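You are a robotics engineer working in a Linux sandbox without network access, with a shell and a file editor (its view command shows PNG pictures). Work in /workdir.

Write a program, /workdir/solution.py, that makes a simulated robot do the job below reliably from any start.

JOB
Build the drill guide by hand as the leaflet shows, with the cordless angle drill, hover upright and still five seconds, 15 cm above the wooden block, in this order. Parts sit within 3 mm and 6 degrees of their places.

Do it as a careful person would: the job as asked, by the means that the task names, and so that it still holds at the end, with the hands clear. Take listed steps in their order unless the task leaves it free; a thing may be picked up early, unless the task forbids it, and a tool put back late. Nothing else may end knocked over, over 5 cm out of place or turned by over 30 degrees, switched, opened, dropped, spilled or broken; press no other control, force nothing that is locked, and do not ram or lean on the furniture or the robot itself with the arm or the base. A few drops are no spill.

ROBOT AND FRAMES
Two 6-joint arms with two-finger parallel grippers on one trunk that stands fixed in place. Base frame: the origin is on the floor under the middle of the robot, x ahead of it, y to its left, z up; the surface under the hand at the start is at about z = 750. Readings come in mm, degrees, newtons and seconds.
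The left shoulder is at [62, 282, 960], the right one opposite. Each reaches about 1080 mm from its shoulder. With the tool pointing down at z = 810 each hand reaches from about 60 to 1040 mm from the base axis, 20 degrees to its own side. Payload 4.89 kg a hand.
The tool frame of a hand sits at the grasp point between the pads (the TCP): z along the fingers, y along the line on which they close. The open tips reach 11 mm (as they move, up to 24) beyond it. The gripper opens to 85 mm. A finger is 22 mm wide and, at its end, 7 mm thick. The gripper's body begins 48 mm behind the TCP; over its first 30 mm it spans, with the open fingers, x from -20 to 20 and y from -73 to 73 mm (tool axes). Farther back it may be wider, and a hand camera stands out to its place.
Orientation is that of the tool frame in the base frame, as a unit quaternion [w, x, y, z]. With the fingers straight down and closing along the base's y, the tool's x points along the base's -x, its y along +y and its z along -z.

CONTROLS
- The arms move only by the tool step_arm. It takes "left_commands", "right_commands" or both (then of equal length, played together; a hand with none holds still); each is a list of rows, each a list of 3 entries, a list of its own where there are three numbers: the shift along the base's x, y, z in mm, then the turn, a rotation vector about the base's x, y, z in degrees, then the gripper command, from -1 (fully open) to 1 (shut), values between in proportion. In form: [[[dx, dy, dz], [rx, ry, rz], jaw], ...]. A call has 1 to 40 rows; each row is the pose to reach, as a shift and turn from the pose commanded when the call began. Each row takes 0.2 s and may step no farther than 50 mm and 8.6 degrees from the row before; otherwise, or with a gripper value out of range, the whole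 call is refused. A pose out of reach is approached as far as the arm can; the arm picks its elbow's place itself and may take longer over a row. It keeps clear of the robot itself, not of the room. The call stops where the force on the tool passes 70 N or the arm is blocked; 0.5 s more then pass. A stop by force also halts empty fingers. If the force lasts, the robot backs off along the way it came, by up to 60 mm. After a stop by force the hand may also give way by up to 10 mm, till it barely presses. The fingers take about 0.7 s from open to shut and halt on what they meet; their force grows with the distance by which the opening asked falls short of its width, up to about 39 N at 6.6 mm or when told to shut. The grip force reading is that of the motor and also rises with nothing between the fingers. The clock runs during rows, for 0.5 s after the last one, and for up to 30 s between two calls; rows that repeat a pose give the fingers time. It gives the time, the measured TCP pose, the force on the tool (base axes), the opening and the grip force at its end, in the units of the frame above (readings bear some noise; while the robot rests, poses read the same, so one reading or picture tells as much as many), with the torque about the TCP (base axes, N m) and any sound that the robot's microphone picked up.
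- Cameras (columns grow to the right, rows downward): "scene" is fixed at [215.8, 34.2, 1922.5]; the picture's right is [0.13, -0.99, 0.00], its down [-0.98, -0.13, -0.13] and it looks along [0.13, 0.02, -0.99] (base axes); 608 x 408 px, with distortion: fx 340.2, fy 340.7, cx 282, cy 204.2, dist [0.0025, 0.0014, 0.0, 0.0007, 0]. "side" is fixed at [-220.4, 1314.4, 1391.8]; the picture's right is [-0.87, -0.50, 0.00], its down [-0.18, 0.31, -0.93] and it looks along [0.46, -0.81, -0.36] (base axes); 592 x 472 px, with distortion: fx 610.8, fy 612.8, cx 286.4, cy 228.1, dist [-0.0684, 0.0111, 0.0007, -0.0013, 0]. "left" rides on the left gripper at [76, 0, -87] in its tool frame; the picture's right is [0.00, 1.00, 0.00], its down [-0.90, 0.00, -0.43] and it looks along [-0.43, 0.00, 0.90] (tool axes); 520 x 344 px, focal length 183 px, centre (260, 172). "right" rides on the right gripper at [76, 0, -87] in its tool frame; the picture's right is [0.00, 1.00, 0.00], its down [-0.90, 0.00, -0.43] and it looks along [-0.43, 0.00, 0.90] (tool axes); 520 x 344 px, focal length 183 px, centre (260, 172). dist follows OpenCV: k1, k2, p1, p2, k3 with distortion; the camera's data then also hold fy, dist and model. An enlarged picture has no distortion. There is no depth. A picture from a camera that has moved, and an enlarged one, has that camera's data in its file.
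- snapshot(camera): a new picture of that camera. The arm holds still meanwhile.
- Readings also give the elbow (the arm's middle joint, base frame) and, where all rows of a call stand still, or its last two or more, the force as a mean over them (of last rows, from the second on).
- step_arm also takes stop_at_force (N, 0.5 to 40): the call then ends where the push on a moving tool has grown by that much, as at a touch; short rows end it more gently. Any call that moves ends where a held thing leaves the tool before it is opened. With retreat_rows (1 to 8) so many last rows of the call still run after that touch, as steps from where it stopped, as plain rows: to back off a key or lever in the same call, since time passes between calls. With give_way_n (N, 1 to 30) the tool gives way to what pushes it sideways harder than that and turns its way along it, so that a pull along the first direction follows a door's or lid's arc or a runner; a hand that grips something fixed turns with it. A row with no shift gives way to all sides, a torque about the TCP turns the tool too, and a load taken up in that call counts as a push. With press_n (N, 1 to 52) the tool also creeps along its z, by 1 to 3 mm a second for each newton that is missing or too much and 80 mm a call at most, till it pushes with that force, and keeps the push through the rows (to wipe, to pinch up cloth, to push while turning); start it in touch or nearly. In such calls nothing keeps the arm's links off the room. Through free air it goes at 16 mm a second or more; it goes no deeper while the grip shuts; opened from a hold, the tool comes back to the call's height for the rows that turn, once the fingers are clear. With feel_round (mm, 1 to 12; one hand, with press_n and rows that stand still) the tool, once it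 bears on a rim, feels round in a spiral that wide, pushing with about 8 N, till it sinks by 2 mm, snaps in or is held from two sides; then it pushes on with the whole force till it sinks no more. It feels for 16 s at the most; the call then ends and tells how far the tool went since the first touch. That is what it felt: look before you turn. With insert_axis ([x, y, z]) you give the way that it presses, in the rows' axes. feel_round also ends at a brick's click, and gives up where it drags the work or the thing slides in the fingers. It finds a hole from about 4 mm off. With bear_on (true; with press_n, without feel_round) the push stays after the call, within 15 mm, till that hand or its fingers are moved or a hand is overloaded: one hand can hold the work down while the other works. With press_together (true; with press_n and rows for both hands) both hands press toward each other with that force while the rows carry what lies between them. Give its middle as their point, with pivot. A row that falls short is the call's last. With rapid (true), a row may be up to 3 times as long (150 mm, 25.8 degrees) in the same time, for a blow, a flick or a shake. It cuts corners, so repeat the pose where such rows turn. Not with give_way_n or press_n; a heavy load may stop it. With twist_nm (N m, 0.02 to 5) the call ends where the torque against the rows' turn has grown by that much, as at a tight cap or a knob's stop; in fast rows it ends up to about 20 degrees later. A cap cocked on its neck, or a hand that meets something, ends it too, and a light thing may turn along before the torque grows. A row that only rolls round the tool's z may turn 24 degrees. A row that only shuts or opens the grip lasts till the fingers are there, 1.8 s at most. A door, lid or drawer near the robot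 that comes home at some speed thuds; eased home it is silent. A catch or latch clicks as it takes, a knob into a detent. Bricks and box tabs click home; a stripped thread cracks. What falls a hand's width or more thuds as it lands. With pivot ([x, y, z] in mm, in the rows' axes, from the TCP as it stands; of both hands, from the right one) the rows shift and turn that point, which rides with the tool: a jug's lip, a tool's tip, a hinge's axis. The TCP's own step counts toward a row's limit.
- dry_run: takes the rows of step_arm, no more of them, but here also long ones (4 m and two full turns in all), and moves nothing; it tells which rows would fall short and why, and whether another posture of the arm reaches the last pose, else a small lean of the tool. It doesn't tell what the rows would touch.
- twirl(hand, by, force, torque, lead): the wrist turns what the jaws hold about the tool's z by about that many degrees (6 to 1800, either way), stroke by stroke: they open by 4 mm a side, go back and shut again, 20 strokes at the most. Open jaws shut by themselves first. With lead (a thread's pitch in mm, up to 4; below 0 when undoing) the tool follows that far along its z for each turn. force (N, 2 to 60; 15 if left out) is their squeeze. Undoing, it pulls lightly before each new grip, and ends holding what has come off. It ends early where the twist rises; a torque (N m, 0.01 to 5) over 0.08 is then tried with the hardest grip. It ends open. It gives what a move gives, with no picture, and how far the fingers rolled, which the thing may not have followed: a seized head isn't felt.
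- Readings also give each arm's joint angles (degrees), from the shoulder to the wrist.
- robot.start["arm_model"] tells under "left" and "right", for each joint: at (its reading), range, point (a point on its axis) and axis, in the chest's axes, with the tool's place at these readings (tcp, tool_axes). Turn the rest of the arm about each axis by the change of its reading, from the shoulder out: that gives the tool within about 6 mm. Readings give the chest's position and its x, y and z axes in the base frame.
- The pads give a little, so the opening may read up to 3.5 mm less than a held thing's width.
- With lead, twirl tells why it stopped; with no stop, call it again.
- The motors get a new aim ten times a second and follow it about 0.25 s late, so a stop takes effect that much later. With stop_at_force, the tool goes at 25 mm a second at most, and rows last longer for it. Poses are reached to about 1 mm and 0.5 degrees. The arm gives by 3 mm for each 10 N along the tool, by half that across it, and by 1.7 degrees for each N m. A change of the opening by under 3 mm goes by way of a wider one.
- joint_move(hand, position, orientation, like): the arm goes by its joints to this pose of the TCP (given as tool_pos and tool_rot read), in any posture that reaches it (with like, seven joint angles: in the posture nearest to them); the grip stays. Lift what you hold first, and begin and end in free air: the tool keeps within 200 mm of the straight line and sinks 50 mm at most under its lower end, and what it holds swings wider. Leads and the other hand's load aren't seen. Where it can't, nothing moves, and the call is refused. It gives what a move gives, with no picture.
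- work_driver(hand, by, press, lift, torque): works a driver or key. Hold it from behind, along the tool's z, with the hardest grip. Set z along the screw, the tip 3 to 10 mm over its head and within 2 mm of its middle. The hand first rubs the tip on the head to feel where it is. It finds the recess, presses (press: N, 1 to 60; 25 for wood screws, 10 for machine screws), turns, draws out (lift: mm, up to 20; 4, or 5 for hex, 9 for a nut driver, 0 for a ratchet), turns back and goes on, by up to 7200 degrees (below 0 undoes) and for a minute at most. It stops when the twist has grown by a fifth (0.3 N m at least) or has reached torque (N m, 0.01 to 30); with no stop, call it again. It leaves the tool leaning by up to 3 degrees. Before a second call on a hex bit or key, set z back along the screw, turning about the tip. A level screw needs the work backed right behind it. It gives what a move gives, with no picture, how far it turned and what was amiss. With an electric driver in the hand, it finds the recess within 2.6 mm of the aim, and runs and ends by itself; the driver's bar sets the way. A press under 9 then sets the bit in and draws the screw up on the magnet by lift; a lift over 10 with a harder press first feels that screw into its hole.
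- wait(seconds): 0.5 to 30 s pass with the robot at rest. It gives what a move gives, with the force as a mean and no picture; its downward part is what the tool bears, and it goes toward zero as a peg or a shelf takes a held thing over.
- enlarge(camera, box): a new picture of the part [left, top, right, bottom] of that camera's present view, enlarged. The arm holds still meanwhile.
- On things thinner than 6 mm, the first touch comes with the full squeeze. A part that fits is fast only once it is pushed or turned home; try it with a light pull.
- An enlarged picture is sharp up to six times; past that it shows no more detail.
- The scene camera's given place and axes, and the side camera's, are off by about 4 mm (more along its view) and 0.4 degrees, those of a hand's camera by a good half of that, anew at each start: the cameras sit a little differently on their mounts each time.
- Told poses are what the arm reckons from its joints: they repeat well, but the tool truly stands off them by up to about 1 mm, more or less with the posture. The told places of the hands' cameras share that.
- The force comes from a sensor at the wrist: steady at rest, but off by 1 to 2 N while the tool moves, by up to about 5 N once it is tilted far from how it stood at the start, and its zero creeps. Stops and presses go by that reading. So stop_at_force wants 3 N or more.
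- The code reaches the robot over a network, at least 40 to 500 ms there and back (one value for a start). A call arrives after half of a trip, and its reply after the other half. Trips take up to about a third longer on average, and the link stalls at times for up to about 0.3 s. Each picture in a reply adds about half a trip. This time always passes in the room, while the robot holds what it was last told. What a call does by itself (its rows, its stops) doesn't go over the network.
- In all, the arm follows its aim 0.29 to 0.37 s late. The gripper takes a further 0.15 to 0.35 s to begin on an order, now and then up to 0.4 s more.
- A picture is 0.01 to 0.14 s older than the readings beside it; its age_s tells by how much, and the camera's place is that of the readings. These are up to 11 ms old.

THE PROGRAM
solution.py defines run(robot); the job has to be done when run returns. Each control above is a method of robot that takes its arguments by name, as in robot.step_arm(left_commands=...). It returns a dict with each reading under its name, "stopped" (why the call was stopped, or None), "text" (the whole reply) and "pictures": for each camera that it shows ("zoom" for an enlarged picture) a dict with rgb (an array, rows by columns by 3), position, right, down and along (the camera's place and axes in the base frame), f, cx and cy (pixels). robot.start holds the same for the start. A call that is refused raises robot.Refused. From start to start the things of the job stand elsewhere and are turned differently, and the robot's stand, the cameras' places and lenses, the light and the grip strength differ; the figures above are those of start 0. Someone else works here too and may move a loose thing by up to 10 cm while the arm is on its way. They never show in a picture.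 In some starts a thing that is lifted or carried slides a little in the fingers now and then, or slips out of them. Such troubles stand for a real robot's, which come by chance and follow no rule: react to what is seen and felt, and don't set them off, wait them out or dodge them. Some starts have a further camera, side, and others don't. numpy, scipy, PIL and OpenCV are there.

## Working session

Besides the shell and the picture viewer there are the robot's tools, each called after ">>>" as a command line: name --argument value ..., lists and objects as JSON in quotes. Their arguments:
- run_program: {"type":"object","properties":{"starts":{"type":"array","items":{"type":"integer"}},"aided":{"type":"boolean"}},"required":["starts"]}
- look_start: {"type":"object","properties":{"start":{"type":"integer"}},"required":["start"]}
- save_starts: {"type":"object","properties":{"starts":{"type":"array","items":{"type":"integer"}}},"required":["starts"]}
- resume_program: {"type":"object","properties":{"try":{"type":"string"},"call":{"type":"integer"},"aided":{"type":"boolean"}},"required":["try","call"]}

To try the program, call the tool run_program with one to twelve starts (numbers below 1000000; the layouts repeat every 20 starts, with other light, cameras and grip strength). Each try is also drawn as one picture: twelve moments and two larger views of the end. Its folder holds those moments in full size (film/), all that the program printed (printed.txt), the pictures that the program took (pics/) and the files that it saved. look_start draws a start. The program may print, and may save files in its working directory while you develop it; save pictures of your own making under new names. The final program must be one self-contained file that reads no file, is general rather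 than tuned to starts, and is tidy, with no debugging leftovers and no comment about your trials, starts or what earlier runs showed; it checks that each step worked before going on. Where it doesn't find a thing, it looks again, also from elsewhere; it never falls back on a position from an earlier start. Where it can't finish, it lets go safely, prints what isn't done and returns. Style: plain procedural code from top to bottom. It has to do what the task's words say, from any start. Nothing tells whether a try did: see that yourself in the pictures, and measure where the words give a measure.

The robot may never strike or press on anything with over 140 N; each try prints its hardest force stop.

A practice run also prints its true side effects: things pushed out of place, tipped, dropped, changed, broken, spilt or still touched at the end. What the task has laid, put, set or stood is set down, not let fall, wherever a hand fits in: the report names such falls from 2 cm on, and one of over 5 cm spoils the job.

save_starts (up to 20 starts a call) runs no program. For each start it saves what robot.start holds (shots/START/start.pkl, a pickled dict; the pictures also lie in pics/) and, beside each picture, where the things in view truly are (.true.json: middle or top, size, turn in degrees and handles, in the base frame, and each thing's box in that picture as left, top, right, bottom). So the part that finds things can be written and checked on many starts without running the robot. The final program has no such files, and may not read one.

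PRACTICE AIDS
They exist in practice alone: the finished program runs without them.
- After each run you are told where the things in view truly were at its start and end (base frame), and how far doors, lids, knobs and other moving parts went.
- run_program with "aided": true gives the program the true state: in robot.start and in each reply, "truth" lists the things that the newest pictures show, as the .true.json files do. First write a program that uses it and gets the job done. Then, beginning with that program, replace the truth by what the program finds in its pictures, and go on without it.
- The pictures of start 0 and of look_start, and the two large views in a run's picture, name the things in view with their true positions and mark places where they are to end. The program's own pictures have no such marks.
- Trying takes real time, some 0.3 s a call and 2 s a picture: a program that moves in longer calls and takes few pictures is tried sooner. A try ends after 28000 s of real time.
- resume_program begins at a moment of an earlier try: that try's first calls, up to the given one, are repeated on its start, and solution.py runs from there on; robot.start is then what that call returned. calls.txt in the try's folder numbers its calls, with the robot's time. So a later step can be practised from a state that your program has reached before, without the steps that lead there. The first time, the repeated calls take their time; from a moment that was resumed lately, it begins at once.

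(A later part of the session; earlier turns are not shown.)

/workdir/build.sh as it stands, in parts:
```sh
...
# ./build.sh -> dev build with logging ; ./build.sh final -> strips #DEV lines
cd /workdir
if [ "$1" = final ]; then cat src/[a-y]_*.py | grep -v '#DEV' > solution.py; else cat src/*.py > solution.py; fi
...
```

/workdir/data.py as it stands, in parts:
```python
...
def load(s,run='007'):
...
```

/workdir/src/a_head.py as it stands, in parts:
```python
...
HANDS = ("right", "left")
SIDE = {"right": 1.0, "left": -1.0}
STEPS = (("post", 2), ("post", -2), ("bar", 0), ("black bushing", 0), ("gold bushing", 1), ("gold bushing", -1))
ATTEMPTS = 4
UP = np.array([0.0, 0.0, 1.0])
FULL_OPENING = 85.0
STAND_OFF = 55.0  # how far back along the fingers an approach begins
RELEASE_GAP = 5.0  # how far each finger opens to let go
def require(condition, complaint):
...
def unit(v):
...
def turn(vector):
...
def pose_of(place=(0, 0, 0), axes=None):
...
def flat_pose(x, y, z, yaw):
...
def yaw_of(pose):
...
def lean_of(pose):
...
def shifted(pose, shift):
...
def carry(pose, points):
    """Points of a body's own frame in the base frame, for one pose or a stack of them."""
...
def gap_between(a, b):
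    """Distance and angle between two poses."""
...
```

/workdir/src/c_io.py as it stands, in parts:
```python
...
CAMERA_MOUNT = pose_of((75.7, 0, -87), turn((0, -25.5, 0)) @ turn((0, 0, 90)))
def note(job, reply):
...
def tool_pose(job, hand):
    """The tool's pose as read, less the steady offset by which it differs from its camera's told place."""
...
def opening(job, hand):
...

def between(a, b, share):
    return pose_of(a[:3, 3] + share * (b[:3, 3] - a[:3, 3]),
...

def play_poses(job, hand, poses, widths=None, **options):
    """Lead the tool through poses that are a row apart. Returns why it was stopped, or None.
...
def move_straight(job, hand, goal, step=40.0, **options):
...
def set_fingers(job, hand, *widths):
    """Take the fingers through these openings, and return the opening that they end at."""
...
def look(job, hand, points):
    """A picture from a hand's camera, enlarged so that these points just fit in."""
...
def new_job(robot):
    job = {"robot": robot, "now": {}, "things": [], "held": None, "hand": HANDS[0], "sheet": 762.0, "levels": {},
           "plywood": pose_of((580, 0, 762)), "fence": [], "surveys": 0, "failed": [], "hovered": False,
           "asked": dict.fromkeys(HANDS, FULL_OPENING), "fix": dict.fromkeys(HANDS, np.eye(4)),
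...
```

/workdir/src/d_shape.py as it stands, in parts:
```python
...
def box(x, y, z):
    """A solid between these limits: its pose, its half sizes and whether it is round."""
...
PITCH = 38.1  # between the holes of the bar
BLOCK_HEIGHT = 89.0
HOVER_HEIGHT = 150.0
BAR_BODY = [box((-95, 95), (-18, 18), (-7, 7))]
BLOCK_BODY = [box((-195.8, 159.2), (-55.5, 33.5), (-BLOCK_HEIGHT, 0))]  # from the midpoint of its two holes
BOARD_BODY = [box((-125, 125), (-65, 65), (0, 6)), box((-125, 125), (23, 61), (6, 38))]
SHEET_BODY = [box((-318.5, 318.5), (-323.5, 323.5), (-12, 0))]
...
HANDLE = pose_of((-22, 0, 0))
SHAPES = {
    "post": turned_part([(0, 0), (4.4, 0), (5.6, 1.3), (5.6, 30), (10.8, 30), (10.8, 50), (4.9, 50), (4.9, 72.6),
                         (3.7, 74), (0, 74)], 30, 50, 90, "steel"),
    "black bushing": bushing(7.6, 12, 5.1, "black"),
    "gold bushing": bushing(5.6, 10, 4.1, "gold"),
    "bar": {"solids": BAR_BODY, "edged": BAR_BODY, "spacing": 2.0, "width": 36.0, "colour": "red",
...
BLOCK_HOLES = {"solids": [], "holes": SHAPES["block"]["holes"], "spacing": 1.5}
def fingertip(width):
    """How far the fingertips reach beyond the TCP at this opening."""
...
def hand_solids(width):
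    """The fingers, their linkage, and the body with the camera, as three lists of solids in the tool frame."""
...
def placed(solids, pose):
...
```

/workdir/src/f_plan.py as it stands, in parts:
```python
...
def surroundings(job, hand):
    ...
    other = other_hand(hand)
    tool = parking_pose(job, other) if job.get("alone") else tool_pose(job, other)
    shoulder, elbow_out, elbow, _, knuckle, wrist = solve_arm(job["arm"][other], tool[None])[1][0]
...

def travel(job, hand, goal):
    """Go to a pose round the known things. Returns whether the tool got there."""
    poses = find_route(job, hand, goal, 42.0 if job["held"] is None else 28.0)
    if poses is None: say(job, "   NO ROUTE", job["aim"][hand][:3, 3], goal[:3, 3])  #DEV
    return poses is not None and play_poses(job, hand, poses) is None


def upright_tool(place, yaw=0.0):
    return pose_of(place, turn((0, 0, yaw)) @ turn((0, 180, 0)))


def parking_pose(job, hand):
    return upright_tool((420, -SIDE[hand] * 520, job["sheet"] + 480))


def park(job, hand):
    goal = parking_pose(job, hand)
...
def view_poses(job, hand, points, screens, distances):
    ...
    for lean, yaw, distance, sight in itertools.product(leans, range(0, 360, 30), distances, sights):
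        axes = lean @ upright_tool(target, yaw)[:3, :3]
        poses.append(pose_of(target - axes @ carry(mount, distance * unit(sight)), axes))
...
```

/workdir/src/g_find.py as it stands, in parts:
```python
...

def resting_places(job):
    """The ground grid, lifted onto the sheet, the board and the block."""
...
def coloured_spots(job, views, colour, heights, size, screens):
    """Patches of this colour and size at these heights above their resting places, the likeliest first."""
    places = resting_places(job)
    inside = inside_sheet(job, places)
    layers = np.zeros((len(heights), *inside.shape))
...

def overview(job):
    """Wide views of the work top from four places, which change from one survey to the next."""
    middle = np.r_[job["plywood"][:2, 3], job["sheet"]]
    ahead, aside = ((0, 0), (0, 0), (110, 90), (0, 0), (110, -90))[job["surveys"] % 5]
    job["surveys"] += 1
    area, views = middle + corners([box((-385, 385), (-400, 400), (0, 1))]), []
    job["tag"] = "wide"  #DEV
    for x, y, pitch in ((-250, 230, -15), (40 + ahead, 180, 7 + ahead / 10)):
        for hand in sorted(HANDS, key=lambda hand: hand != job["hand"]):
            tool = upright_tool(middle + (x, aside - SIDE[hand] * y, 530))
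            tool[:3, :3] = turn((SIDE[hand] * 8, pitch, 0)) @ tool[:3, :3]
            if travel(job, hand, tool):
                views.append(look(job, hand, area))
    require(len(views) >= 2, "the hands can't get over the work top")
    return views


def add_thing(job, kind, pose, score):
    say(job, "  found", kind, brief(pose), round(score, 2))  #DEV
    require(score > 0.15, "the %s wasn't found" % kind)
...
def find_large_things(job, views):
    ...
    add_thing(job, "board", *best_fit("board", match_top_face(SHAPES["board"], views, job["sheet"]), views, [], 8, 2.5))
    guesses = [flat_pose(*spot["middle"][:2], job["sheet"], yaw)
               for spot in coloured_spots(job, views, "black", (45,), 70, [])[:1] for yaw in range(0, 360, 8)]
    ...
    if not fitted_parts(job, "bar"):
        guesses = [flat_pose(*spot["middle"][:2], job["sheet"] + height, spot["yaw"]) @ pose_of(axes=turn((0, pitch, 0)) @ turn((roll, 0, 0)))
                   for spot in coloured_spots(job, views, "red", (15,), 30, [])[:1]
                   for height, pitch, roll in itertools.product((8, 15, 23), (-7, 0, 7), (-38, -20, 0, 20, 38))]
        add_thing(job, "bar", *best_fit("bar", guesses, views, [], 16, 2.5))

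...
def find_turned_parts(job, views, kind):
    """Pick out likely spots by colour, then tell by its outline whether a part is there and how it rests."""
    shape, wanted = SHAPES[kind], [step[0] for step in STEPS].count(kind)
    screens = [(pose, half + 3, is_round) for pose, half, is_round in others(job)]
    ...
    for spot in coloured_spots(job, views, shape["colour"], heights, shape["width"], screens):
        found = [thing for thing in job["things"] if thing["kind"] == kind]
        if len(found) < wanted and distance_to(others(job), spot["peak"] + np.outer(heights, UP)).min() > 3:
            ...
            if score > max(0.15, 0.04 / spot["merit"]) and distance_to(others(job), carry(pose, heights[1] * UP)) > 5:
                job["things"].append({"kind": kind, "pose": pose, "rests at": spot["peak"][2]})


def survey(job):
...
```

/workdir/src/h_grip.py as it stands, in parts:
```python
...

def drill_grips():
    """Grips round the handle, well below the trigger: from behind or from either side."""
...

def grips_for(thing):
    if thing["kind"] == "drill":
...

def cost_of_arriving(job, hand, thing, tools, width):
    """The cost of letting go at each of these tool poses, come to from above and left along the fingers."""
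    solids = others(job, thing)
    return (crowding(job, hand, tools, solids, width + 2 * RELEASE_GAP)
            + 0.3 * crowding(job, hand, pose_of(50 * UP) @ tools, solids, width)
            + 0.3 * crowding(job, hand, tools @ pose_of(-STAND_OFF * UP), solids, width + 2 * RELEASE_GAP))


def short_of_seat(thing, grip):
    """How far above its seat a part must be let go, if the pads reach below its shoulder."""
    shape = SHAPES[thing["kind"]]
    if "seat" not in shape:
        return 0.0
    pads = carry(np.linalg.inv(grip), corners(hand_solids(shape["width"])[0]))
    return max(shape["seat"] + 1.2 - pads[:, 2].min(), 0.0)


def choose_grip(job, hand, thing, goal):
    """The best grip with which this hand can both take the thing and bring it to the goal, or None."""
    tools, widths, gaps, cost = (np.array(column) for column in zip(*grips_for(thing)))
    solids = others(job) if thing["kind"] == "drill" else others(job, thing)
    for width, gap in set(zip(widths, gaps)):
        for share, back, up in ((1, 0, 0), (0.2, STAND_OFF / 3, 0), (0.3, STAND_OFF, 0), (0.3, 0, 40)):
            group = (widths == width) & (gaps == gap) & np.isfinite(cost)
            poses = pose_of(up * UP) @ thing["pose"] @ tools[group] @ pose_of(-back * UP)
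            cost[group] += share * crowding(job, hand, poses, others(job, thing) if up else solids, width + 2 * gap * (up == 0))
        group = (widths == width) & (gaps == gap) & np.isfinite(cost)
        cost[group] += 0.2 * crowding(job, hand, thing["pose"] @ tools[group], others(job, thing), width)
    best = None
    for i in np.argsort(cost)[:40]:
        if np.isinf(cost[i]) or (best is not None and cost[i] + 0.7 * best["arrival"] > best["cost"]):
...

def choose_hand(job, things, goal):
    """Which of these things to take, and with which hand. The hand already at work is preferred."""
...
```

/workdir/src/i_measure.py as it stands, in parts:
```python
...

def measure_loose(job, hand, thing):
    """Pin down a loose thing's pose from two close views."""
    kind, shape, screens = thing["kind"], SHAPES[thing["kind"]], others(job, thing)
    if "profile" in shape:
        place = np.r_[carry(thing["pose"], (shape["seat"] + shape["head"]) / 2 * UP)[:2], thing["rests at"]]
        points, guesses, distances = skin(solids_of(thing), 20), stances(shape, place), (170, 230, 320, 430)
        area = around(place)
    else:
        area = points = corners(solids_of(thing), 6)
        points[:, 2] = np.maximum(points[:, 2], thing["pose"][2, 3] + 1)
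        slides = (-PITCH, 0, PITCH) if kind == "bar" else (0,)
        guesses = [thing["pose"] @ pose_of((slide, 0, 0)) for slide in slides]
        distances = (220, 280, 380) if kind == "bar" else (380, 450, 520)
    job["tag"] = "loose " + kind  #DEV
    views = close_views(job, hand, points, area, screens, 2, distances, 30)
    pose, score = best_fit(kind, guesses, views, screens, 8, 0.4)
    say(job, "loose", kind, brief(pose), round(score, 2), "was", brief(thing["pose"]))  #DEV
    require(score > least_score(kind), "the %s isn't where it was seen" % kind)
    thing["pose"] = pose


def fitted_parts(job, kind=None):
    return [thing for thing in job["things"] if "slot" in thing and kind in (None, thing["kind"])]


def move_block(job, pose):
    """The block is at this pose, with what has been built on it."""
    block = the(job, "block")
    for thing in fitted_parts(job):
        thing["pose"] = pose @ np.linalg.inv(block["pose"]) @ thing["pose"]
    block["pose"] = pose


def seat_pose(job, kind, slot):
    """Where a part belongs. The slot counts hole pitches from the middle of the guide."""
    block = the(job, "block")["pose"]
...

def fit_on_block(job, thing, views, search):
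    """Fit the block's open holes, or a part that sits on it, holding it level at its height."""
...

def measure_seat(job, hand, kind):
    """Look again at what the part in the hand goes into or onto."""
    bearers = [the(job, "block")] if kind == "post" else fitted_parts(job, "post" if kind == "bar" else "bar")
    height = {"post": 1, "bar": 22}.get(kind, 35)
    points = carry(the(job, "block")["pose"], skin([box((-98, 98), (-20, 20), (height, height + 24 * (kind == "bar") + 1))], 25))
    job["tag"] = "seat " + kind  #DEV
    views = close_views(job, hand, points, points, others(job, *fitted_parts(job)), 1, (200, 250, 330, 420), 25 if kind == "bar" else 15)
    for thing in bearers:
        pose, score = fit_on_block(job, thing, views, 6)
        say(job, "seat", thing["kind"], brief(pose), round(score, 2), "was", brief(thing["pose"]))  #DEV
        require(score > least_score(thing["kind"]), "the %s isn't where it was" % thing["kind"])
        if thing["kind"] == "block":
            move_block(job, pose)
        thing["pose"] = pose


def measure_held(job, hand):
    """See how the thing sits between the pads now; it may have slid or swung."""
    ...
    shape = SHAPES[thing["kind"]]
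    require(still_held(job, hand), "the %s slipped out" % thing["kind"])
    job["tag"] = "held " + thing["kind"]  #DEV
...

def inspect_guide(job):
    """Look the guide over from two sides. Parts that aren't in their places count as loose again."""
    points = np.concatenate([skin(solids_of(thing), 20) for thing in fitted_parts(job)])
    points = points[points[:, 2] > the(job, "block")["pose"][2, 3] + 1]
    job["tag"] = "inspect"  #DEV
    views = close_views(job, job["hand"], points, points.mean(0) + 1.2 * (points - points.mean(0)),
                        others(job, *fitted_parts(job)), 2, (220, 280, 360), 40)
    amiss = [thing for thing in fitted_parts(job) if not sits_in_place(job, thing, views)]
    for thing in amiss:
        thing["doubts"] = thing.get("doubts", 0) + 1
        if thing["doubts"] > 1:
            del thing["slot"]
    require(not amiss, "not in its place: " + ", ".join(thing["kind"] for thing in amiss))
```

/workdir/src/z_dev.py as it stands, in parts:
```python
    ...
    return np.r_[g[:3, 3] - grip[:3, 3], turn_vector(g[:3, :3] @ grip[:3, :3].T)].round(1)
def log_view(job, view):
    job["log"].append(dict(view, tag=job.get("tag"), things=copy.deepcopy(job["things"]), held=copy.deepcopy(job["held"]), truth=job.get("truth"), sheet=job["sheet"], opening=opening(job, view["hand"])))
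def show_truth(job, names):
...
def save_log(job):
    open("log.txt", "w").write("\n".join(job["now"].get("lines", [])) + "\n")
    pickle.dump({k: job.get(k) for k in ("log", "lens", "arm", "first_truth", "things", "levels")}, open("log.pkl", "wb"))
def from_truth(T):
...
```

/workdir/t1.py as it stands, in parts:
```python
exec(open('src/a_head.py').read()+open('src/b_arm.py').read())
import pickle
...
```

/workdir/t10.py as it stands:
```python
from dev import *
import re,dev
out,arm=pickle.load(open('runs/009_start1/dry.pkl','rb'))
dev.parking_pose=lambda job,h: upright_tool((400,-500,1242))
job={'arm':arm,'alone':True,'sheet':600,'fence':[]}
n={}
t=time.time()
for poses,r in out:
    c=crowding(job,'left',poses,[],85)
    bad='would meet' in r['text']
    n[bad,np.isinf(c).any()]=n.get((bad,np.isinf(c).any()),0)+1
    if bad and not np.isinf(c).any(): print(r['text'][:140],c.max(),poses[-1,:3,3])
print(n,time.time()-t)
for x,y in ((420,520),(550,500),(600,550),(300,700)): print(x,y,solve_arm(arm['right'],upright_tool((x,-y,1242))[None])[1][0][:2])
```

```bash
cd /workdir && cp -r src v/src_bak_009 && python3 - <<'E'
def edit(p,*pairs):
    s=open(p).read()
    for a,b in pairs:
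        assert s.count(a)==1,(p,a,s.count(a))
        s=s.replace(a,b)
    open(p,'w').write(s)
def func(p,name,new):
    import re
    s=open(p).read()
    m=re.search(r'^def %s\(.*?(?=^def |\Z)'%name,s,re.S|re.M); assert m,name
    open(p,'w').write(s[:m.start()]+(new.strip('\n')+'\n\n\n' if new else '')+s[m.end():])
open('ed.py','w').write('''import re
def edit(p,*pairs):
    p='/workdir/src/'+p; s=open(p).read()
    for a,b in pairs:
        assert s.count(a)==1,(p,a,s.count(a))
        s=s.replace(a,b)
    open(p,'w').write(s)
def func(p,name,new):
    p='/workdir/src/'+p; s=open(p).read()
    m=re.search(r'^def %s\\(.*?(?=^def |\\Z)'%name,s,re.S|re.M); assert m,name
    open(p,'w').write(s[:m.start()]+(new.strip('\\n')+'\\n\\n\\n' if new else '')+s[m.end():])
''')
E
cat > /tmp/e1.py <<'E'
import sys; sys.path.insert(0,'/workdir')
from ed import *
edit('a_head.py',('''STEPS = (("post", 2), ("post", -2), ("bar", 0), ("black bushing", 0), ("gold bushing", 1), ("gold bushing", -1))
ATTEMPTS = 4''','''# The parts in the leaflet's order. Their slots count hole pitches from the middle of the guide.
SLOTS = {"post": (2, -2), "bar": (0,), "black bushing": (0,), "gold bushing": (1, -1)}
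ATTEMPTS = 6'''))

edit('c_io.py',('''def between(a, b, share):''','''def check_hold(job):
    held = job["held"]
    if held is not None:
        require(abs(opening(job, job["hand"]) - held["width"]) < 5, "the %s slipped out" % held["kind"])


def between(a, b, share):'''))

func('f_plan.py','travel','''
def travel(job, hand, goal):
    """Go to a pose round the known things. Returns whether the tool got there."""
    poses = find_route(job, hand, goal, 42.0 if job["held"] is None else 28.0)
    if poses is None: say(job, "   NO ROUTE", job["aim"][hand][:3, 3], goal[:3, 3])  #DEV
    arrived = poses is not None and play_poses(job, hand, poses) is None
    check_hold(job)
    return arrived
''')
func('f_plan.py','parking_pose','''
def parking_pose(job, hand):
    """Up and to the side, with the camera turned toward the work."""
    return pose_of((420, -SIDE[hand] * 500, job["sheet"] + 480), turn((SIDE[hand] * 22, 0, 0)) @ DOWNWARD)
''')
func('f_plan.py','upright_tool','')
edit('f_plan.py',('''axes = lean @ upright_tool(target, yaw)[:3, :3]''','''axes = lean @ turn((0, 0, yaw)) @ DOWNWARD'''))
edit('a_head.py',('''FULL_OPENING = 85.0''','''DOWNWARD = np.diag([-1.0, 1.0, -1.0])  # the tool's axes with the fingers straight down
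FULL_OPENING = 85.0'''))

func('g_find.py','resting_places','''
def resting_places(job, points):
    """These points, put down onto the sheet, the board or the block."""
    ground = points * (1, 1, 0)
    places = ground + job["sheet"] * UP
    for solid in solids_of(the(job, "board")) + solids_of(the(job, "block")):
        top = corners([solid])[:, 2].max()
        places[distance_to([solid], ground + (top - 1) * UP) < 0, 2] = top
    return places
''')
edit('g_find.py',('''places = resting_places(job)
''','''places = resting_places(job, GROUND)
'''),
('''shape, wanted = SHAPES[kind], [step[0] for step in STEPS].count(kind)''','''shape, wanted = SHAPES[kind], len(SLOTS[kind])'''),
('''found = [thing for thing in job["things"] if thing["kind"] == kind]''','''found = [thing for thing in job["things"] if thing["kind"] == kind and not thing.get("doubted")]'''),
('''                job["things"].append({"kind": kind, "pose": pose, "rests at": spot["peak"][2]})
''','''                job["things"].append({"kind": kind, "pose": pose})
    for doubted in [thing for thing in fitted_parts(job, kind) if thing.get("doubted")]:
        if sum(thing["kind"] == kind for thing in job["things"]) > wanted:
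            job["things"] = [thing for thing in job["things"] if thing is not doubted]
'''),
('''        guesses = [flat_pose(*spot["middle"][:2], job["sheet"] + height, spot["yaw"]) @ pose_of(axes=turn((0, pitch, 0)) @ turn((roll, 0, 0)))
                   for spot in coloured_spots(job, views, "red", (15,), 30, [])[:1]
                   for height, pitch, roll in itertools.product((8, 15, 23), (-7, 0, 7), (-38, -20, 0, 20, 38))]
''','''        leans = [pose_of(height * UP, turn((0, pitch, 0)) @ turn((roll, 0, 0)))
                 for height, pitch, roll in itertools.product((8, 15, 23), (-7, 0, 7), (-38, -20, 0, 20, 38))]
        guesses = [flat_pose(*spot["middle"], level, spot["yaw"]) @ lean
                   for spot in coloured_spots(job, views, "red", (15,), 30, [])[:1]
                   for level in {job["sheet"], spot["peak"][2]} for lean in leans]
'''),
('''flat_pose(*spot["middle"][:2], job["sheet"], yaw)''','''flat_pose(*spot["middle"], job["sheet"], yaw)'''))
func('g_find.py','overview','''
def overview(job):
    """Wide views of the work top from four places, which change from one survey to the next."""
    middle = np.r_[job["plywood"][:2, 3], job["sheet"]]
    ahead, aside = ((0, 0), (0, 0), (90, 90), (0, 0), (90, -90))[job["surveys"] % 5]
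    job["surveys"] += 1
    area, views = middle + corners([box((-385, 385), (-400, 400), (0, 1))]), []
    leeway = np.array(list(itertools.product((0, -60, 60, -130, 130), (0, -80, 80), (0, -60))))
    job["tag"] = "wide"  #DEV
    for x, y in ((-250, 230), (40 + ahead, 180)):
        for hand in (job["hand"], other_hand(job["hand"])):
            tools = np.array([pose_of(middle + place, turn((SIDE[hand] * 8, 4 + place[0] / 13, 0)) @ DOWNWARD)
                              for place in leeway + (x, aside - SIDE[hand] * y, 530)])
            cost = np.linalg.norm(leeway, axis=1) / 60 + crowding(job, hand, tools, others(job))
            if go_to_best(job, hand, tools, cost) is not None:
                views.append(look(job, hand, area))
    require(len(views) >= 2, "the hands can't get over the work top")
    return views
''')

func('h_grip.py','drill_grips','''
def end_to_end_grips(shape):
    """Grips on a lying part that close along its axis."""
    grips = []
    for spin, pitch, past in itertools.product((-90, 90), (0, -15, 15, -30, 30), (0, 2, 4, 6, 8)):
        axes = turn((0, 90 - shape["lies at"], 0)) @ turn((0, 0, pitch)) @ turn((0, 90, 0)) @ turn((0, 0, spin))
        tool = grip_pose(shape["length"] / 2 * UP + past * axes[:, 2], axes, shape["length"])
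        grips.append((tool, shape["length"], 5, 4 + abs(pitch) / 30 + (8 - past) / 3))
    return grips


def drill_grips():
    """Grips round the handle, well below the trigger: from behind or from either side."""
    grips = []
    for (spin, width), dip, flip in itertools.product(((0, 37.0), (90, 50.0), (-90, 50.0)), (0, 10, 20, 30), (0, 180)):
        axes = turn((0, 0, spin)) @ turn((0, 90 + dip, 0)) @ turn((0, 0, flip))
        tool = grip_pose(HANDLE[:3, 3] + 123 * UP + 19 * axes[:, 2], axes, width)
        grips.append((tool, width, 16, 0.5 * (spin != 0) + dip / 60))
    return grips
''')
func('h_grip.py','grips_for','''
def grips_for(thing, goal):
    """A part that is to stand must be gripped from its head's side; one that is to lie may be gripped any way."""
    if thing["kind"] in ("drill", "bar"):
        return drill_grips() if thing["kind"] == "drill" else bar_grips()
    shape, lying = SHAPES[thing["kind"]], is_lying(thing["pose"])
    grips = turned_part_grips(shape, lying)
    if is_lying(goal):
        over = pose_of((shape["seat"] + shape["head"]) * UP, turn((180, 0, 0)))
        grips += [(over @ tool, *rest) for tool, *rest in grips] + (end_to_end_grips(shape) if lying else [])
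    return grips
''')
func('h_grip.py','short_of_seat','''
def short_of_seat(thing, grip):
    """How far above its seat a part must be let go, if the pads reach below its shoulder."""
    shape = SHAPES[thing["kind"]]
    if "seat" not in shape:
        return 0.0
    pads = carry(np.linalg.inv(grip), corners(hand_solids(shape["width"])[0]))
    return max(shape["seat"] + 1.2 - pads[:, 2].min(), 0.0)


def cost_of_taking(job, hand, thing, tools, width, gap):
    """The cost of coming to each of these tool poses along the fingers, closing them there, and lifting."""
    rest = others(job, thing)
    in_the_way = others(job) if thing["kind"] == "drill" else rest
    cost = np.zeros(len(tools))
    for share, back, up, is_open in ((1, 0, 0, True), (0.2, STAND_OFF / 3, 0, True), (0.3, STAND_OFF, 0, True),
                                     (0.2, 0, 0, False), (0.3, 0, 40, False)):
        free = np.isfinite(cost)
        poses = pose_of(up * UP) @ tools[free] @ pose_of(-back * UP)
        cost[free] += share * crowding(job, hand, poses, in_the_way if is_open else rest, width + 2 * gap * is_open)
    return cost
''')
func('h_grip.py','choose_grip','''
def choose_grip(job, hand, thing, goals):
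    """The best plan by which this hand can take the thing and bring it to one of the goals.

    A goal has a pose, a cost and, if it is a seat in the guide, a slot.
    """
    tools, widths, gaps, cost = (np.array(column) for column in zip(*grips_for(thing, goals[0]["pose"])))
    for width, gap in set(zip(widths, gaps)):
        group = (widths == width) & (gaps == gap)
        cost[group] += cost_of_taking(job, hand, thing, thing["pose"] @ tools[group], width, gap)
    ends = np.array([goal["pose"] @ spin for goal in goals for spin in spins_of(thing["kind"])])
    best = {"cost": np.inf, "arrival": 0.0}
    for i in np.argsort(cost)[:50]:
        if cost[i] + 0.7 * best["arrival"] >= best["cost"]:
            break
        short = short_of_seat(thing, np.linalg.inv(tools[i])) if "slot" in goals[0] else 0.0
        arrival = cost_of_arriving(job, hand, thing, pose_of(short * UP) @ ends @ tools[i], widths[i])
        arrival = arrival.reshape(len(goals), -1).min(1)
        if cost[i] + arrival.min() < best["cost"]:
            best = {"thing": thing, "hand": hand, "goal": goals[arrival.argmin()], "tool": tools[i], "width": widths[i],
                    "gap": gaps[i], "cost": cost[i] + arrival.min(), "arrival": arrival.min()}
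    return best
''')
func('h_grip.py','cost_of_arriving','''
def cost_of_arriving(job, hand, thing, tools, width):
    """The cost of letting go at each of these tool poses, come to from above and left along the fingers."""
    solids, cost = others(job, thing), np.zeros(len(tools))
    for share, back, up, gap in ((1, 0, 0, RELEASE_GAP), (0.3, STAND_OFF, 0, RELEASE_GAP), (0.3, 0, 50, 0)):
        free = np.isfinite(cost)
        poses = pose_of(up * UP) @ tools[free] @ pose_of(-back * UP)
        cost[free] += share * crowding(job, hand, poses, solids, width + 2 * gap)
    return cost
''')
func('h_grip.py','choose_hand','''
def stopovers(job, kind):
    """Goals on the open sheet, standing and lying, for a turned part that can't be fitted in one grip."""
    if "profile" not in SHAPES[kind]:
        return []
    places = GROUND[::8, ::8].reshape(-1, 3) + job["sheet"] * UP
    room = np.minimum(distance_to(others(job), places), inside_sheet(job, places) - 30)
    standing, lying = [], []
    for _ in range(3):
        upright, _, *level = stances(SHAPES[kind], places[room.argmax()])
        standing.append({"pose": upright, "cost": 5.0})
        lying += [{"pose": pose, "cost": 10.0} for pose in level[::6]]
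        room = np.minimum(room, np.linalg.norm(places - places[room.argmax()], axis=1))
    return [standing, lying]


def choose_plan(job, things, goal_lists):
    """Which of these things to take, how, and where to. The hand already at work is preferred."""
    best, lowest = None, np.inf
    for goals, thing, hand in itertools.product(goal_lists, things, (job["hand"], other_hand(job["hand"]))):
        extra = goals[0]["cost"] + 1.0 * (hand != job["hand"]) + 0.8 * job["failed"].count((thing["kind"], hand))
        extra += 0.7 * (thing.get("measured by") != hand)
        if extra < lowest:
            plan = choose_grip(dict(job, alone=True), hand, thing, goals)
            say(job, "   option", thing["kind"], thing["pose"][:3, 3], hand, extra, round(plan["cost"], 2))  #DEV
            if plan["cost"] + extra < lowest:
                best, lowest = plan, plan["cost"] + extra
    require(best is not None, "no hand can get at the " + things[0]["kind"])
    return best
''')

func('i_measure.py','measure_loose','''
def measure_loose(job, hand, thing):
    """Pin down a loose thing's pose from two close views."""
    kind, shape, screens = thing["kind"], SHAPES[thing["kind"]], others(job, thing)
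    area = points = corners(solids_of(thing), 6)
    points[:, 2] = np.maximum(points[:, 2], thing["pose"][2, 3] + 1)
    if kind == "bar":
        guesses, distances = [thing["pose"] @ pose_of((slide, 0, 0)) for slide in (-PITCH, 0, PITCH)], (220, 280, 380)
    elif kind == "drill":
        guesses, distances = [thing["pose"] @ flat_pose(0, 0, 0, yaw) for yaw in range(-12, 13, 2)], (380, 450, 520)
    else:
        place = resting_places(job, carry(thing["pose"], [(shape["seat"] + shape["head"]) / 2 * UP]))[0]
        guesses, distances = stances(shape, place), (170, 230, 320, 430)
        area, points = around(place), skin(solids_of(thing), 20)
    job["tag"] = "loose " + kind  #DEV
    views = close_views(job, hand, points, area, screens, 2, distances, 30)
    pose, score = best_fit(kind, guesses, views, screens, 8, 0.4)
    say(job, "loose", kind, brief(pose), round(score, 2), "was", brief(thing["pose"]))  #DEV
    require(score > least_score(kind), "the %s isn't where it was seen" % kind)
    thing.update({"pose": pose, "measured by": hand})


def still_there(job, hand, thing):
    """Whether a thing just ahead of the fingers is where it is taken to be."""
    shape, area, screens = SHAPES[thing["kind"]], corners(solids_of(thing), 6), others(job, thing)
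    job["tag"] = "pre " + thing["kind"]  #DEV
    if thing["kind"] == "drill":
        views = [look(job, side, corners(solids_of(thing), 70)) for side in HANDS]
        near, far = (slide_to_edges(shape, thing["pose"], views, reach, screens, 3)[1] for reach in (6, 102))
        say(job, "pre drill", round(near, 2), round(far, 2))  #DEV
        return near > 0.85 * far
    score = fit(shape, thing["pose"], [look(job, hand, area)], (0.5, 0.5, 0.5, 0.3, 0.3, 0.3), 2, None, screens, 0.2)[1]
    say(job, "pre", round(score, 2))  #DEV
    return score > 0.7 * least_score(thing["kind"])
''')
func('i_measure.py','move_block','''
def move_block(job, pose):
    """The block lies level at this pose, with what has been built on it."""
    block, pose = the(job, "block"), flat_pose(*pose[:3, 3], yaw_of(pose))
    for thing in fitted_parts(job):
        thing["pose"] = pose @ np.linalg.inv(block["pose"]) @ thing["pose"]
    block["pose"] = pose
''')
func('i_measure.py','fit_on_block','''
def fit_on_block(job, thing, view):
    """Fit the block's open holes, or a part that sits on it, holding it level at its height."""
    shape, held = BLOCK_HOLES if thing["kind"] == "block" else SHAPES[thing["kind"]], job["held"]
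    screens = others(job, thing) + placed(SHAPES[held["kind"]]["solids"], view["tool"] @ held["grip"])
    guess = slide_to_edges(shape, thing["pose"], [view], 9, screens)[0]
    pose, score = fit(shape, guess, [view], (2, 2, 0.15, 0.15, 0.15, 1), 2, screens=screens, slack=0.1)
    say(job, "seat", thing["kind"], (pose - thing["pose"])[:3, 3], round(score, 2))  #DEV
    require(score > least_score(thing["kind"]), "the %s isn't where it was" % thing["kind"])
    return pose
''')
func('i_measure.py','measure_seat','''
def measure_seat(job, hand, kind):
    """Look again at what the part in the hand goes into or onto."""
    block = the(job, "block")
    bearers = [block] if kind == "post" else fitted_parts(job, "post" if kind == "bar" else "bar")
    heights, slant = {"post": ((1, 2), 15), "bar": ((22, 47), 25)}.get(kind, ((35, 36), 15))
    points = carry(block["pose"], skin([box((-102, 102), (-22, 22), heights)], 25))
    job["tag"] = "seat " + kind  #DEV
    view = close_views(job, hand, points, points, others(job, *fitted_parts(job)), 1, (200, 250, 330, 420), slant)[0]
    poses = [fit_on_block(job, thing, view) for thing in bearers]
    move_block(job, poses[0] @ np.linalg.inv(bearers[0]["pose"]) @ block["pose"])
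    for thing, pose in zip(bearers, poses):
        thing["pose"] = flat_pose(*pose[:3, 3], yaw_of(pose))
''')
func('i_measure.py','measure_held','''
def part_in_hand(thing, view):
    """The pose of a held part: as it was, unless its outline fits clearly better after a slide or a swing."""
    shape, tool = SHAPES[thing["kind"]], view["tool"]
    pads = tool @ pose_of((fingertip(thing["width"]) - 8) * UP)
    kept, kept_score = fit(shape, tool @ thing["grip"], [view], (0.5, 0.7, 0.4, 0.7, 1.5, 0.7), 2, pads, slack=0.01)
    swung = [slide_to_edges(shape, nudged(kept, pads, (0, 0, 0, 0, swing, 0)), [view], 10, plane=tool[:3, ::2].T)
             for swing in range(-24, 25, 4)]
    start = max(swung, key=lambda result: result[1])[0]
    free, free_score = max((fit(shape, guess, [view], (4, 0.7, 4, 0.7, 8, 0.7), 3, pads, slack=0.01)
                            for guess in (kept, start)), key=lambda result: result[1])
    thing["note"] = "%.2f %.2f %s" % (kept_score, free_score, "FREE" * bool(free_score > kept_score + 0.06))  #DEV
    return free if free_score > kept_score + 0.06 else kept


def drill_in_hand(drill, view):
    """The pose of the held drill, by matching its surface with how it looked when it had just been gripped."""
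    first, grip = drill["gripped"] = drill["gripped"] or (view, drill["grip"])
    solids = placed(SHAPES["drill"]["solids"], grip)
    points = skin(solids, 5)
    points = points[~hidden(solids + placed(first["screens"], np.linalg.inv(first["tool"])), points, CAMERA_MOUNT[:3, 3])]
    slips = np.array([pose_of((x, 0, z), turn((0, swing, 0)))
                      for x, z, swing in itertools.product(range(-16, 17, 2), repeat=3)])
    before = seen_at(first, agreement(first, 2), carry(first["tool"], points))
    merit = np.nansum(before * seen_at(view, agreement(view, 2), carry(view["tool"] @ slips, points)), axis=(1, 2))
    drill["note"] = "%.2f" % (merit.max() / np.nansum(before ** 2))  #DEV
    return view["tool"] @ slips[merit.argmax()] @ grip


def measure_held(job, hand):
    """See how the thing sits between the pads now."""
    check_hold(job)
    thing = job["held"]
    job["tag"] = "held " + thing["kind"]  #DEV
    view = look(job, hand, corners(placed(SHAPES[thing["kind"]]["solids"], tool_pose(job, hand) @ thing["grip"]), 8))
    pose = drill_in_hand(thing, view) if thing["kind"] == "drill" else part_in_hand(thing, view)
    say(job, "held", delta(view["tool"], pose, thing["grip"]), thing["note"])  #DEV
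    thing["grip"] = np.linalg.inv(view["tool"]) @ pose
''')
func('i_measure.py','still_held','')
func('i_measure.py','inspect_guide','''
def inspect_guide(job):
    """Look the guide over from two sides. A part that doesn't show in its place is to be looked for elsewhere."""
    points = np.concatenate([skin(solids_of(thing), 20) for thing in fitted_parts(job)])
    points = points[points[:, 2] > the(job, "block")["pose"][2, 3] + 1]
    job["tag"] = "inspect"  #DEV
    views = close_views(job, job["hand"], points, points.mean(0) + 1.2 * (points - points.mean(0)),
                        others(job, *fitted_parts(job)), 2, (220, 280, 360), 40)
    in_sight = [thing for thing in fitted_parts(job) if thing["kind"] != "post" or not fitted_parts(job, "bar")]
    amiss = []
    for thing in in_sight:
        doubted = not sits_in_place(job, thing, views)
        amiss += [thing["kind"]] * (doubted and not thing.get("doubted"))
        thing["doubted"] = doubted
    require(not amiss, "not seen in its place: " + ", ".join(amiss))
''')
E
python3 /tmp/e1.py
cat > src/j_job.py <<'E'
# ---------------------------------------------------------------- the steps of the job

def back_off(job, hand):
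    move_straight(job, hand, job["aim"][hand] @ pose_of(-STAND_OFF * UP), 14)


def take(job, plan):
    """Grip a measured thing and lift it clear."""
    thing, hand, wide = plan["thing"], plan["hand"], plan["width"] + 2 * plan["gap"]
    tool = thing["pose"] @ plan["tool"]
    say(job, "take", thing["kind"], hand, "z", tool[:3, 2], "in part", plan["tool"][:3, 2], "w", plan["width"], "gap", plan["gap"], "cost", round(plan["cost"], 2), "to", plan["goal"].get("slot", brief(plan["goal"]["pose"])))  #DEV
    set_fingers(job, hand, wide)
    require(travel(job, hand, tool @ pose_of(-STAND_OFF * UP)), "there is no clear way to the " + thing["kind"])
    require(still_there(job, hand, thing), "the %s has been moved" % thing["kind"])
    if move_straight(job, hand, tool, 8, stop_at_force=6):
        back_off(job, hand)
        raise RuntimeError("the fingers met something on the way to the " + thing["kind"])
    width = set_fingers(job, hand, *np.arange(wide - 4, plan["width"] - 9, -4), 0)
    say(job, "   width", width, job["now"][hand + "_gripper_force"], job["now"][hand + "_force"])  #DEV
    if abs(width + 1.5 - plan["width"]) > (7 if thing["kind"] == "drill" else 4):
        set_fingers(job, hand, max(wide, width + 2 * RELEASE_GAP))
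        back_off(job, hand)
        raise RuntimeError("the fingers missed the " + thing["kind"])
    thing.update({"grip": np.linalg.inv(tool_pose(job, hand)) @ thing["pose"], "width": width, "gripped": None,
                  "measured by": None})
    job["held"] = thing
    measure_held(job, hand)
    move_straight(job, hand, shifted(job["aim"][hand], 45 * UP), 10)
    measure_held(job, hand)


def fetch(job, things, goal_lists):
    """Take the one of these things that can best be brought to a goal. Returns the plan."""
    plan = choose_plan(job, things, goal_lists)
    for _ in range(4):
        use_hand(job, plan["hand"])
        if plan["thing"].get("measured by") == plan["hand"]:
            break
        job["at work"] = (plan["thing"]["kind"], plan["hand"])
        measure_loose(job, plan["hand"], plan["thing"])
        plan = choose_plan(job, [plan["thing"]], goal_lists)
    use_hand(job, plan["hand"])
    take(job, plan)
    return plan


def let_go(job, hand):
    thing, job["held"] = job["held"], None
    thing["pose"] = tool_pose(job, hand) @ thing["grip"]
    gap = 16 if thing["kind"] == "drill" else RELEASE_GAP
    set_fingers(job, hand, thing["width"] - 2, thing["width"] + 4, thing["width"] + 1.5 + 2 * gap)
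    back_off(job, hand)


def tool_for(job, hand, goal, near=None):
    """The tool pose that has the held thing at the goal, or at a turn of it that is as good."""
    thing = job["held"]
    tools = np.array([goal @ spin @ np.linalg.inv(thing["grip"]) for spin in spins_of(thing["kind"])])
    if near is not None:
        return min(tools, key=lambda tool: gap_between(tool, near)[1])
    for leeway in (0, 2, 5, 10):
        cost = cost_of_arriving(job, hand, thing, pose_of(leeway * UP) @ tools, thing["width"])
        if np.isfinite(cost.min()):
            return tools[np.argmin(cost + joint_travel(job, hand, tools) / 200)]
    raise RuntimeError("the %s can't be brought to its place in this grip" % thing["kind"])


def lower_to_touch(job, hand, tool, force, beyond):
    """Go down to this pose and beyond, till the held thing bears on something. Returns how far above it that is."""
    before = job["now"][hand + "_force"][2]
    stopped = move_straight(job, hand, shifted(tool, -beyond * UP), 4, stop_at_force=force)
    say(job, "   down: miss", tool_pose(job, hand)[:3, 3] - tool[:3, 3], job["now"][hand + "_force"], "before", before)  #DEV
    check_hold(job)
    require(stopped or job["now"][hand + "_force"][2] - before > 2.5, "nothing was felt under the " + job["held"]["kind"])
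    return tool_pose(job, hand)[2, 3] - tool[2, 3]


def set_down(job, hand, tool):
    """Set the held thing down where this tool pose has it, and let go once it bears there."""
    thing = job["held"]
    goal = tool @ thing["grip"]
    require(travel(job, hand, shifted(tool, 45 * UP)), "there is no clear way to set the %s down" % thing["kind"])
    measure_held(job, hand)
    tool = goal @ np.linalg.inv(thing["grip"])
    if not move_straight(job, hand, shifted(tool, 12 * UP), 6, stop_at_force=7):
        lower_to_touch(job, hand, tool, 12 if thing["kind"] == "drill" else 4, 12)
    let_go(job, hand)


def push_home(job, hand, tool, depth):
    """Lower the held part into its seat, which is this deep. Returns whether it went all the way."""
    end = shifted(tool, short_of_seat(job["held"], job["held"]["grip"]) * UP)
    move_straight(job, hand, shifted(tool, (depth + 4) * UP), 8)
    short = lower_to_touch(job, hand, end, 7, 4)
    if 4 < short and end[2, 3] + short < tool[2, 3] + depth - 4:
        short = lower_to_touch(job, hand, end, 12, 4)
    return short <= 4


def insert(job, hand, thing, slot):
    kind, tool = thing["kind"], None
    depth = 24.0 if kind == "bar" else SHAPES[kind]["seat"]
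    for offset in (0, 0, 1.3, -1.3):
        measure_seat(job, hand, kind)
        seat = seat_pose(job, kind, slot)
        tool = tool_for(job, hand, shifted(seat, short_of_seat(thing, thing["grip"]) * UP), tool)
        require(travel(job, hand, shifted(tool, (depth + 22) * UP)), "the %s didn't get to the guide" % kind)
        measure_held(job, hand)
        tool = tool_for(job, hand, seat, tool)
        if push_home(job, hand, shifted(tool, offset * unit(np.cross(tool[:3, 1], UP))), depth):
            break
        move_straight(job, hand, shifted(job["aim"][hand], (tool[2, 3] + depth + 25 - job["aim"][hand][2, 3]) * UP), 6)
        measure_held(job, hand)
    else:
        raise RuntimeError("the %s doesn't go in" % kind)
    let_go(job, hand)
    thing.update(pose=seat, slot=slot)
    job.update(failed=[], hovered=False)
    job["tag"] = "after " + kind  #DEV
    if not sits_in_place(job, thing, [look(job, hand, corners(solids_of(thing), 8))]):
        inspect_guide(job)


def open_slots(job, kind):
    return [slot for slot in SLOTS[kind] if slot not in [thing["slot"] for thing in fitted_parts(job, kind)]]


def fit_part(job, kind):
    """Fit a loose part or, where no grip allows that, move it to a better place. Those that lie go first."""
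    loose = [thing for thing in job["things"] if thing["kind"] == kind and "slot" not in thing]
    require(loose, "no loose %s was found" % kind)
    seats = [{"pose": seat_pose(job, kind, slot), "cost": 0.0, "slot": slot} for slot in open_slots(job, kind)]
    plan = fetch(job, [thing for thing in loose if lean_of(thing["pose"]) > 45] or loose, [seats, *stopovers(job, kind)])
    if "slot" in plan["goal"]:
        insert(job, plan["hand"], plan["thing"], plan["goal"]["slot"])
    else:
        set_down(job, plan["hand"], tool_for(job, plan["hand"], plan["goal"]["pose"]))
        plan["thing"]["pose"] = plan["goal"]["pose"]


def put_back(job, hand):
    thing, pose = job["held"], job["held"]["pose"]
    set_down(job, hand, pose @ np.linalg.inv(thing["grip"]))
    thing["pose"] = pose


def hover_drill(job):
    """Hold the drill upright and still over the middle of the block, then put it back."""
    drill, tool = the(job, "drill"), None
    middle = carry(the(job, "block")["pose"], BLOCK_BODY[0][0][:3, 3])
    goal = flat_pose(*middle[:2], job["sheet"] + BLOCK_HEIGHT + HOVER_HEIGHT, yaw_of(drill["pose"]))
    hand = fetch(job, [drill], [[{"pose": goal, "cost": 0.0}]])["hand"]
    for _ in range(4):
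        tool = tool_for(job, hand, goal, tool)
        require(travel(job, hand, tool), "the drill didn't get over the block")
        show_truth(job, ("angle drill", "trigger", "switch", "battery", "block"))  #DEV
        note(job, job["robot"].wait(seconds=HOVER_TIME + 2))
        measure_held(job, hand)
        pose = tool_pose(job, hand) @ drill["grip"]
        say(job, "hover", brief(pose), job["now"][hand + "_force"], opening(job, hand))  #DEV
        job["tag"] = "hover"; look(job, other_hand(hand), np.r_[corners(placed(SHAPES["drill"]["solids"], pose), 10), corners(solids_of(the(job, "block")))])  #DEV
        job["hovered"] = np.linalg.norm(pose[:3, 3] - goal[:3, 3]) < 6 and lean_of(pose) < 3
        if job["hovered"]:
            break
    put_back(job, hand)
    require(still_there(job, hand, drill), "the drill isn't seen where it was put back")
    require(job["hovered"], "the drill didn't stay still in the hand")


def carry_on(job):
    """Look at how things stand, and do what is left of the job."""
    if len(job["levels"]) < len(HANDS):
        find_large_things(job, overview(job))
    for hand in HANDS:
        if hand not in job["levels"]:
            use_hand(job, hand)
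            job["tag"] = "cal"  #DEV
            calibrate(job, hand)
    survey(job)
    show_truth(job, ("post", "guide bar", "bushing", "block", "angle drill"))  #DEV
    for kind in SLOTS:
        for _ in range(3 * len(SLOTS[kind])):
            if open_slots(job, kind):
                fit_part(job, kind)
        require(not open_slots(job, kind), "the %s can't be got into a grip that fits it" % kind)
    inspect_guide(job)
    if not job["hovered"]:
        hover_drill(job)


def free_hand(job):
    """Rise clear, and put back what is still between the fingers; with no way there, set it down straight below."""
    hand, thing = job["hand"], job["held"]
    if job["aim"][hand][2, 3] < job["sheet"] + 200:
        if thing is None or opening(job, hand) < 3:
            back_off(job, hand)
        else:
            move_straight(job, hand, shifted(job["aim"][hand], 50 * UP), 10, stop_at_force=25)
    if thing is not None and opening(job, hand) >= 3:
        thing["width"] = opening(job, hand)
        if not succeeds(job, put_back, hand) and opening(job, hand) >= 3:
            height = job["aim"][hand][2, 3] - job["sheet"]
            move_straight(job, hand, shifted(job["aim"][hand], -height * UP), 5, stop_at_force=6)
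            let_go(job, hand)
    job["held"] = None
    set_fingers(job, hand, FULL_OPENING)


def succeeds(job, step, *arguments):
    """Do a step, and say what went wrong if it fails."""
    try:
        step(job, *arguments)
    except (RuntimeError, job["robot"].Refused) as trouble:
        print("Trouble:", trouble)
        say(job, "TROUBLE", trouble)  #DEV
        return False
    return True


def run(robot):
    job = new_job(robot)
    try:  #DEV
        work(job)  #DEV
    finally:  #DEV
        save_log(job)  #DEV
def work(job):  #DEV
    for _ in range(ATTEMPTS):
        if succeeds(job, carry_on):
            break
        job["failed"].append(job["at work"])
        succeeds(job, free_hand)
    for hand in HANDS:
        succeeds(job, park, hand)
    left = ["fit the " + kind for kind in SLOTS for _ in open_slots(job, kind)]
    left += ["see the %s in its place" % thing["kind"] for thing in fitted_parts(job) if thing.get("doubted")]
    left += [] if job["hovered"] else ["hover the drill"]
    print("Not done: " + ", ".join(left) if left else "The guide is built, and the drill has hovered over the block.")
E
python3 - <<'E'
import sys; sys.path.insert(0,'/workdir')
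from ed import *
edit('d_shape.py',('HOVER_HEIGHT = 150.0\n',''))
edit('a_head.py',('ATTEMPTS = 6\n','HOVER_HEIGHT = 150.0\nHOVER_TIME = 5.0\nATTEMPTS = 6\n'))
edit('c_io.py',('"failed": [], "hovered": False,','"failed": [], "at work": None, "hovered": False,'))
edit('z_dev.py',('things=copy.deepcopy(job["things"]), held=copy.deepcopy(job["held"])','things=[plain(t) for t in job["things"]], held=plain(job["held"])'),
('def log_view(','def plain(t):\n    return t and {k: v for k, v in t.items() if k != "gripped"}\ndef log_view('),
('("log", "lens", "arm", "first_truth", "things", "levels")','("log", "lens", "arm", "levels", "plywood", "fence", "fix")'))
E
./build.sh
```

```text
1656 solution.py
```

```bash
cd /workdir && cat truth.py; python3 - <<'E'
from dev import *
from truth import truth
for i in (0,6,11,1):
    for t in from_truth(truth(i)):
        if t['t']['tilt']: print(i,t['t'])
print([ (t['kind'],brief(t['pose'])) for t in pickle.load(open('runs/008_start6/log.pkl','rb'))['things']])
print([ (t['kind'],brief(t['pose'])) for t in pickle.load(open('runs/008_start13/log.pkl','rb'))['things']])
print([(i,len(from_truth(truth(i)))) for i in range(20)])
E
```

```text
import json,glob,pickle
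def truth(i):
    T={}
    for f in glob.glob(f'shots/{i}/pics/*.true.json'):
        for t in json.load(open(f))['things']:
            T[(t['name'],tuple(t['centre']))]=t
    return [T[k] for k in sorted(T)]
0 {'name': 'guide bar', 'centre': [323.0, -183.0, 779.0], 'size': [190.0, 36.0, 14.0], 'yaw': 63.0, 'tilt': 6, 'foot_top_z': [762.0, 795.0]}
0 {'name': 'guide post', 'centre': [508.0, -100.0, 773.0], 'size': [22.0, 22.0, 74.0], 'yaw': 77.0, 'tilt': 90, 'foot_top_z': [759.0, 786.0], 'box': [82, 56, 97, 92]}
6 {'name': 'guide bar', 'centre': [320.0, 44.0, 781.0], 'size': [190.0, 36.0, 14.0], 'yaw': 118.0, 'tilt': 28, 'foot_top_z': [762.0, 801.0], 'box': [95, 3, 181, 74]}
6 {'name': 'guide post', 'centre': [501.0, 114.0, 773.0], 'size': [22.0, 22.0, 74.0], 'yaw': 90.0, 'tilt': 90, 'foot_top_z': [757.0, 788.0], 'box': [183, 114, 193, 144]}
11 {'name': 'gold drill bushing', 'centre': [406.0, -365.0, 771.0], 'size': [20.0, 20.0, 35.0], 'yaw': -18.0, 'tilt': 79, 'foot_top_z': [755.0, 786.0], 'box': [69, 89, 88, 99]}
1 {'name': 'guide bar', 'centre': [319.0, 108.0, 777.0], 'size': [190.0, 36.0, 14.0], 'yaw': -102.0, 'tilt': 28, 'foot_top_z': [762.0, 791.0], 'box': [129, 24, 221, 65]}
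[('block', '(685.3 230.3 849.8 y-166.6 l0.0)'), ('post', '(611.2 212.7 819.7 y-166.6 l0.0)'), ('board', '(322.7 -150.5 760.7 y-89.9 l0.0)'), ('drill', '(735.6 67.8 760.7 y120.7 l0.0)'), ('bar', '(318.6 43.8 783.5 y-62.3 l26.3)'), ('black bushing', '(681.9 -6.1 767.6 y19.8 l77.6)'), ('gold bushing', '(489.6 193.1 761.1 y-0.0 l0.0)'), ('gold bushing', '(691.7 -30.2 761.1 y-0.0 l0.0)'), ('post', '(464.3 113.7 772.0 y-0.2 l89.7)')]
[('block', '(437.3 194.7 849.3 y178.0 l0.0)'), ('bar', '(438.0 195.9 876.3 y178.0 l0.0)'), ('post', '(514.4 193.0 819.3 y178.0 l0.0)'), ('post', '(361.6 198.7 819.3 y178.0 l0.0)'), ('board', '(333.2 -11.0 760.3 y-89.9 l0.0)'), ('drill', '(679.8 61.9 760.3 y-60.1 l0.0)'), ('black bushing', '(497.7 122.6 768.9 y9.6 l80.1)'), ('gold bushing', '(560.7 115.8 760.5 y-0.0 l0.0)'), ('gold bushing', '(456.3 -129.5 766.5 y84.6 l79.8)')]
[(0, 9), (1, 9), (2, 9), (3, 9), (4, 8), (5, 9), (6, 9), (7, 9), (8, 9), (9, 9), (10, 9), (11, 9), (12, 9), (13, 9), (14, 9), (15, 9), (16, 8), (17, 9), (18, 8), (19, 9)]
```

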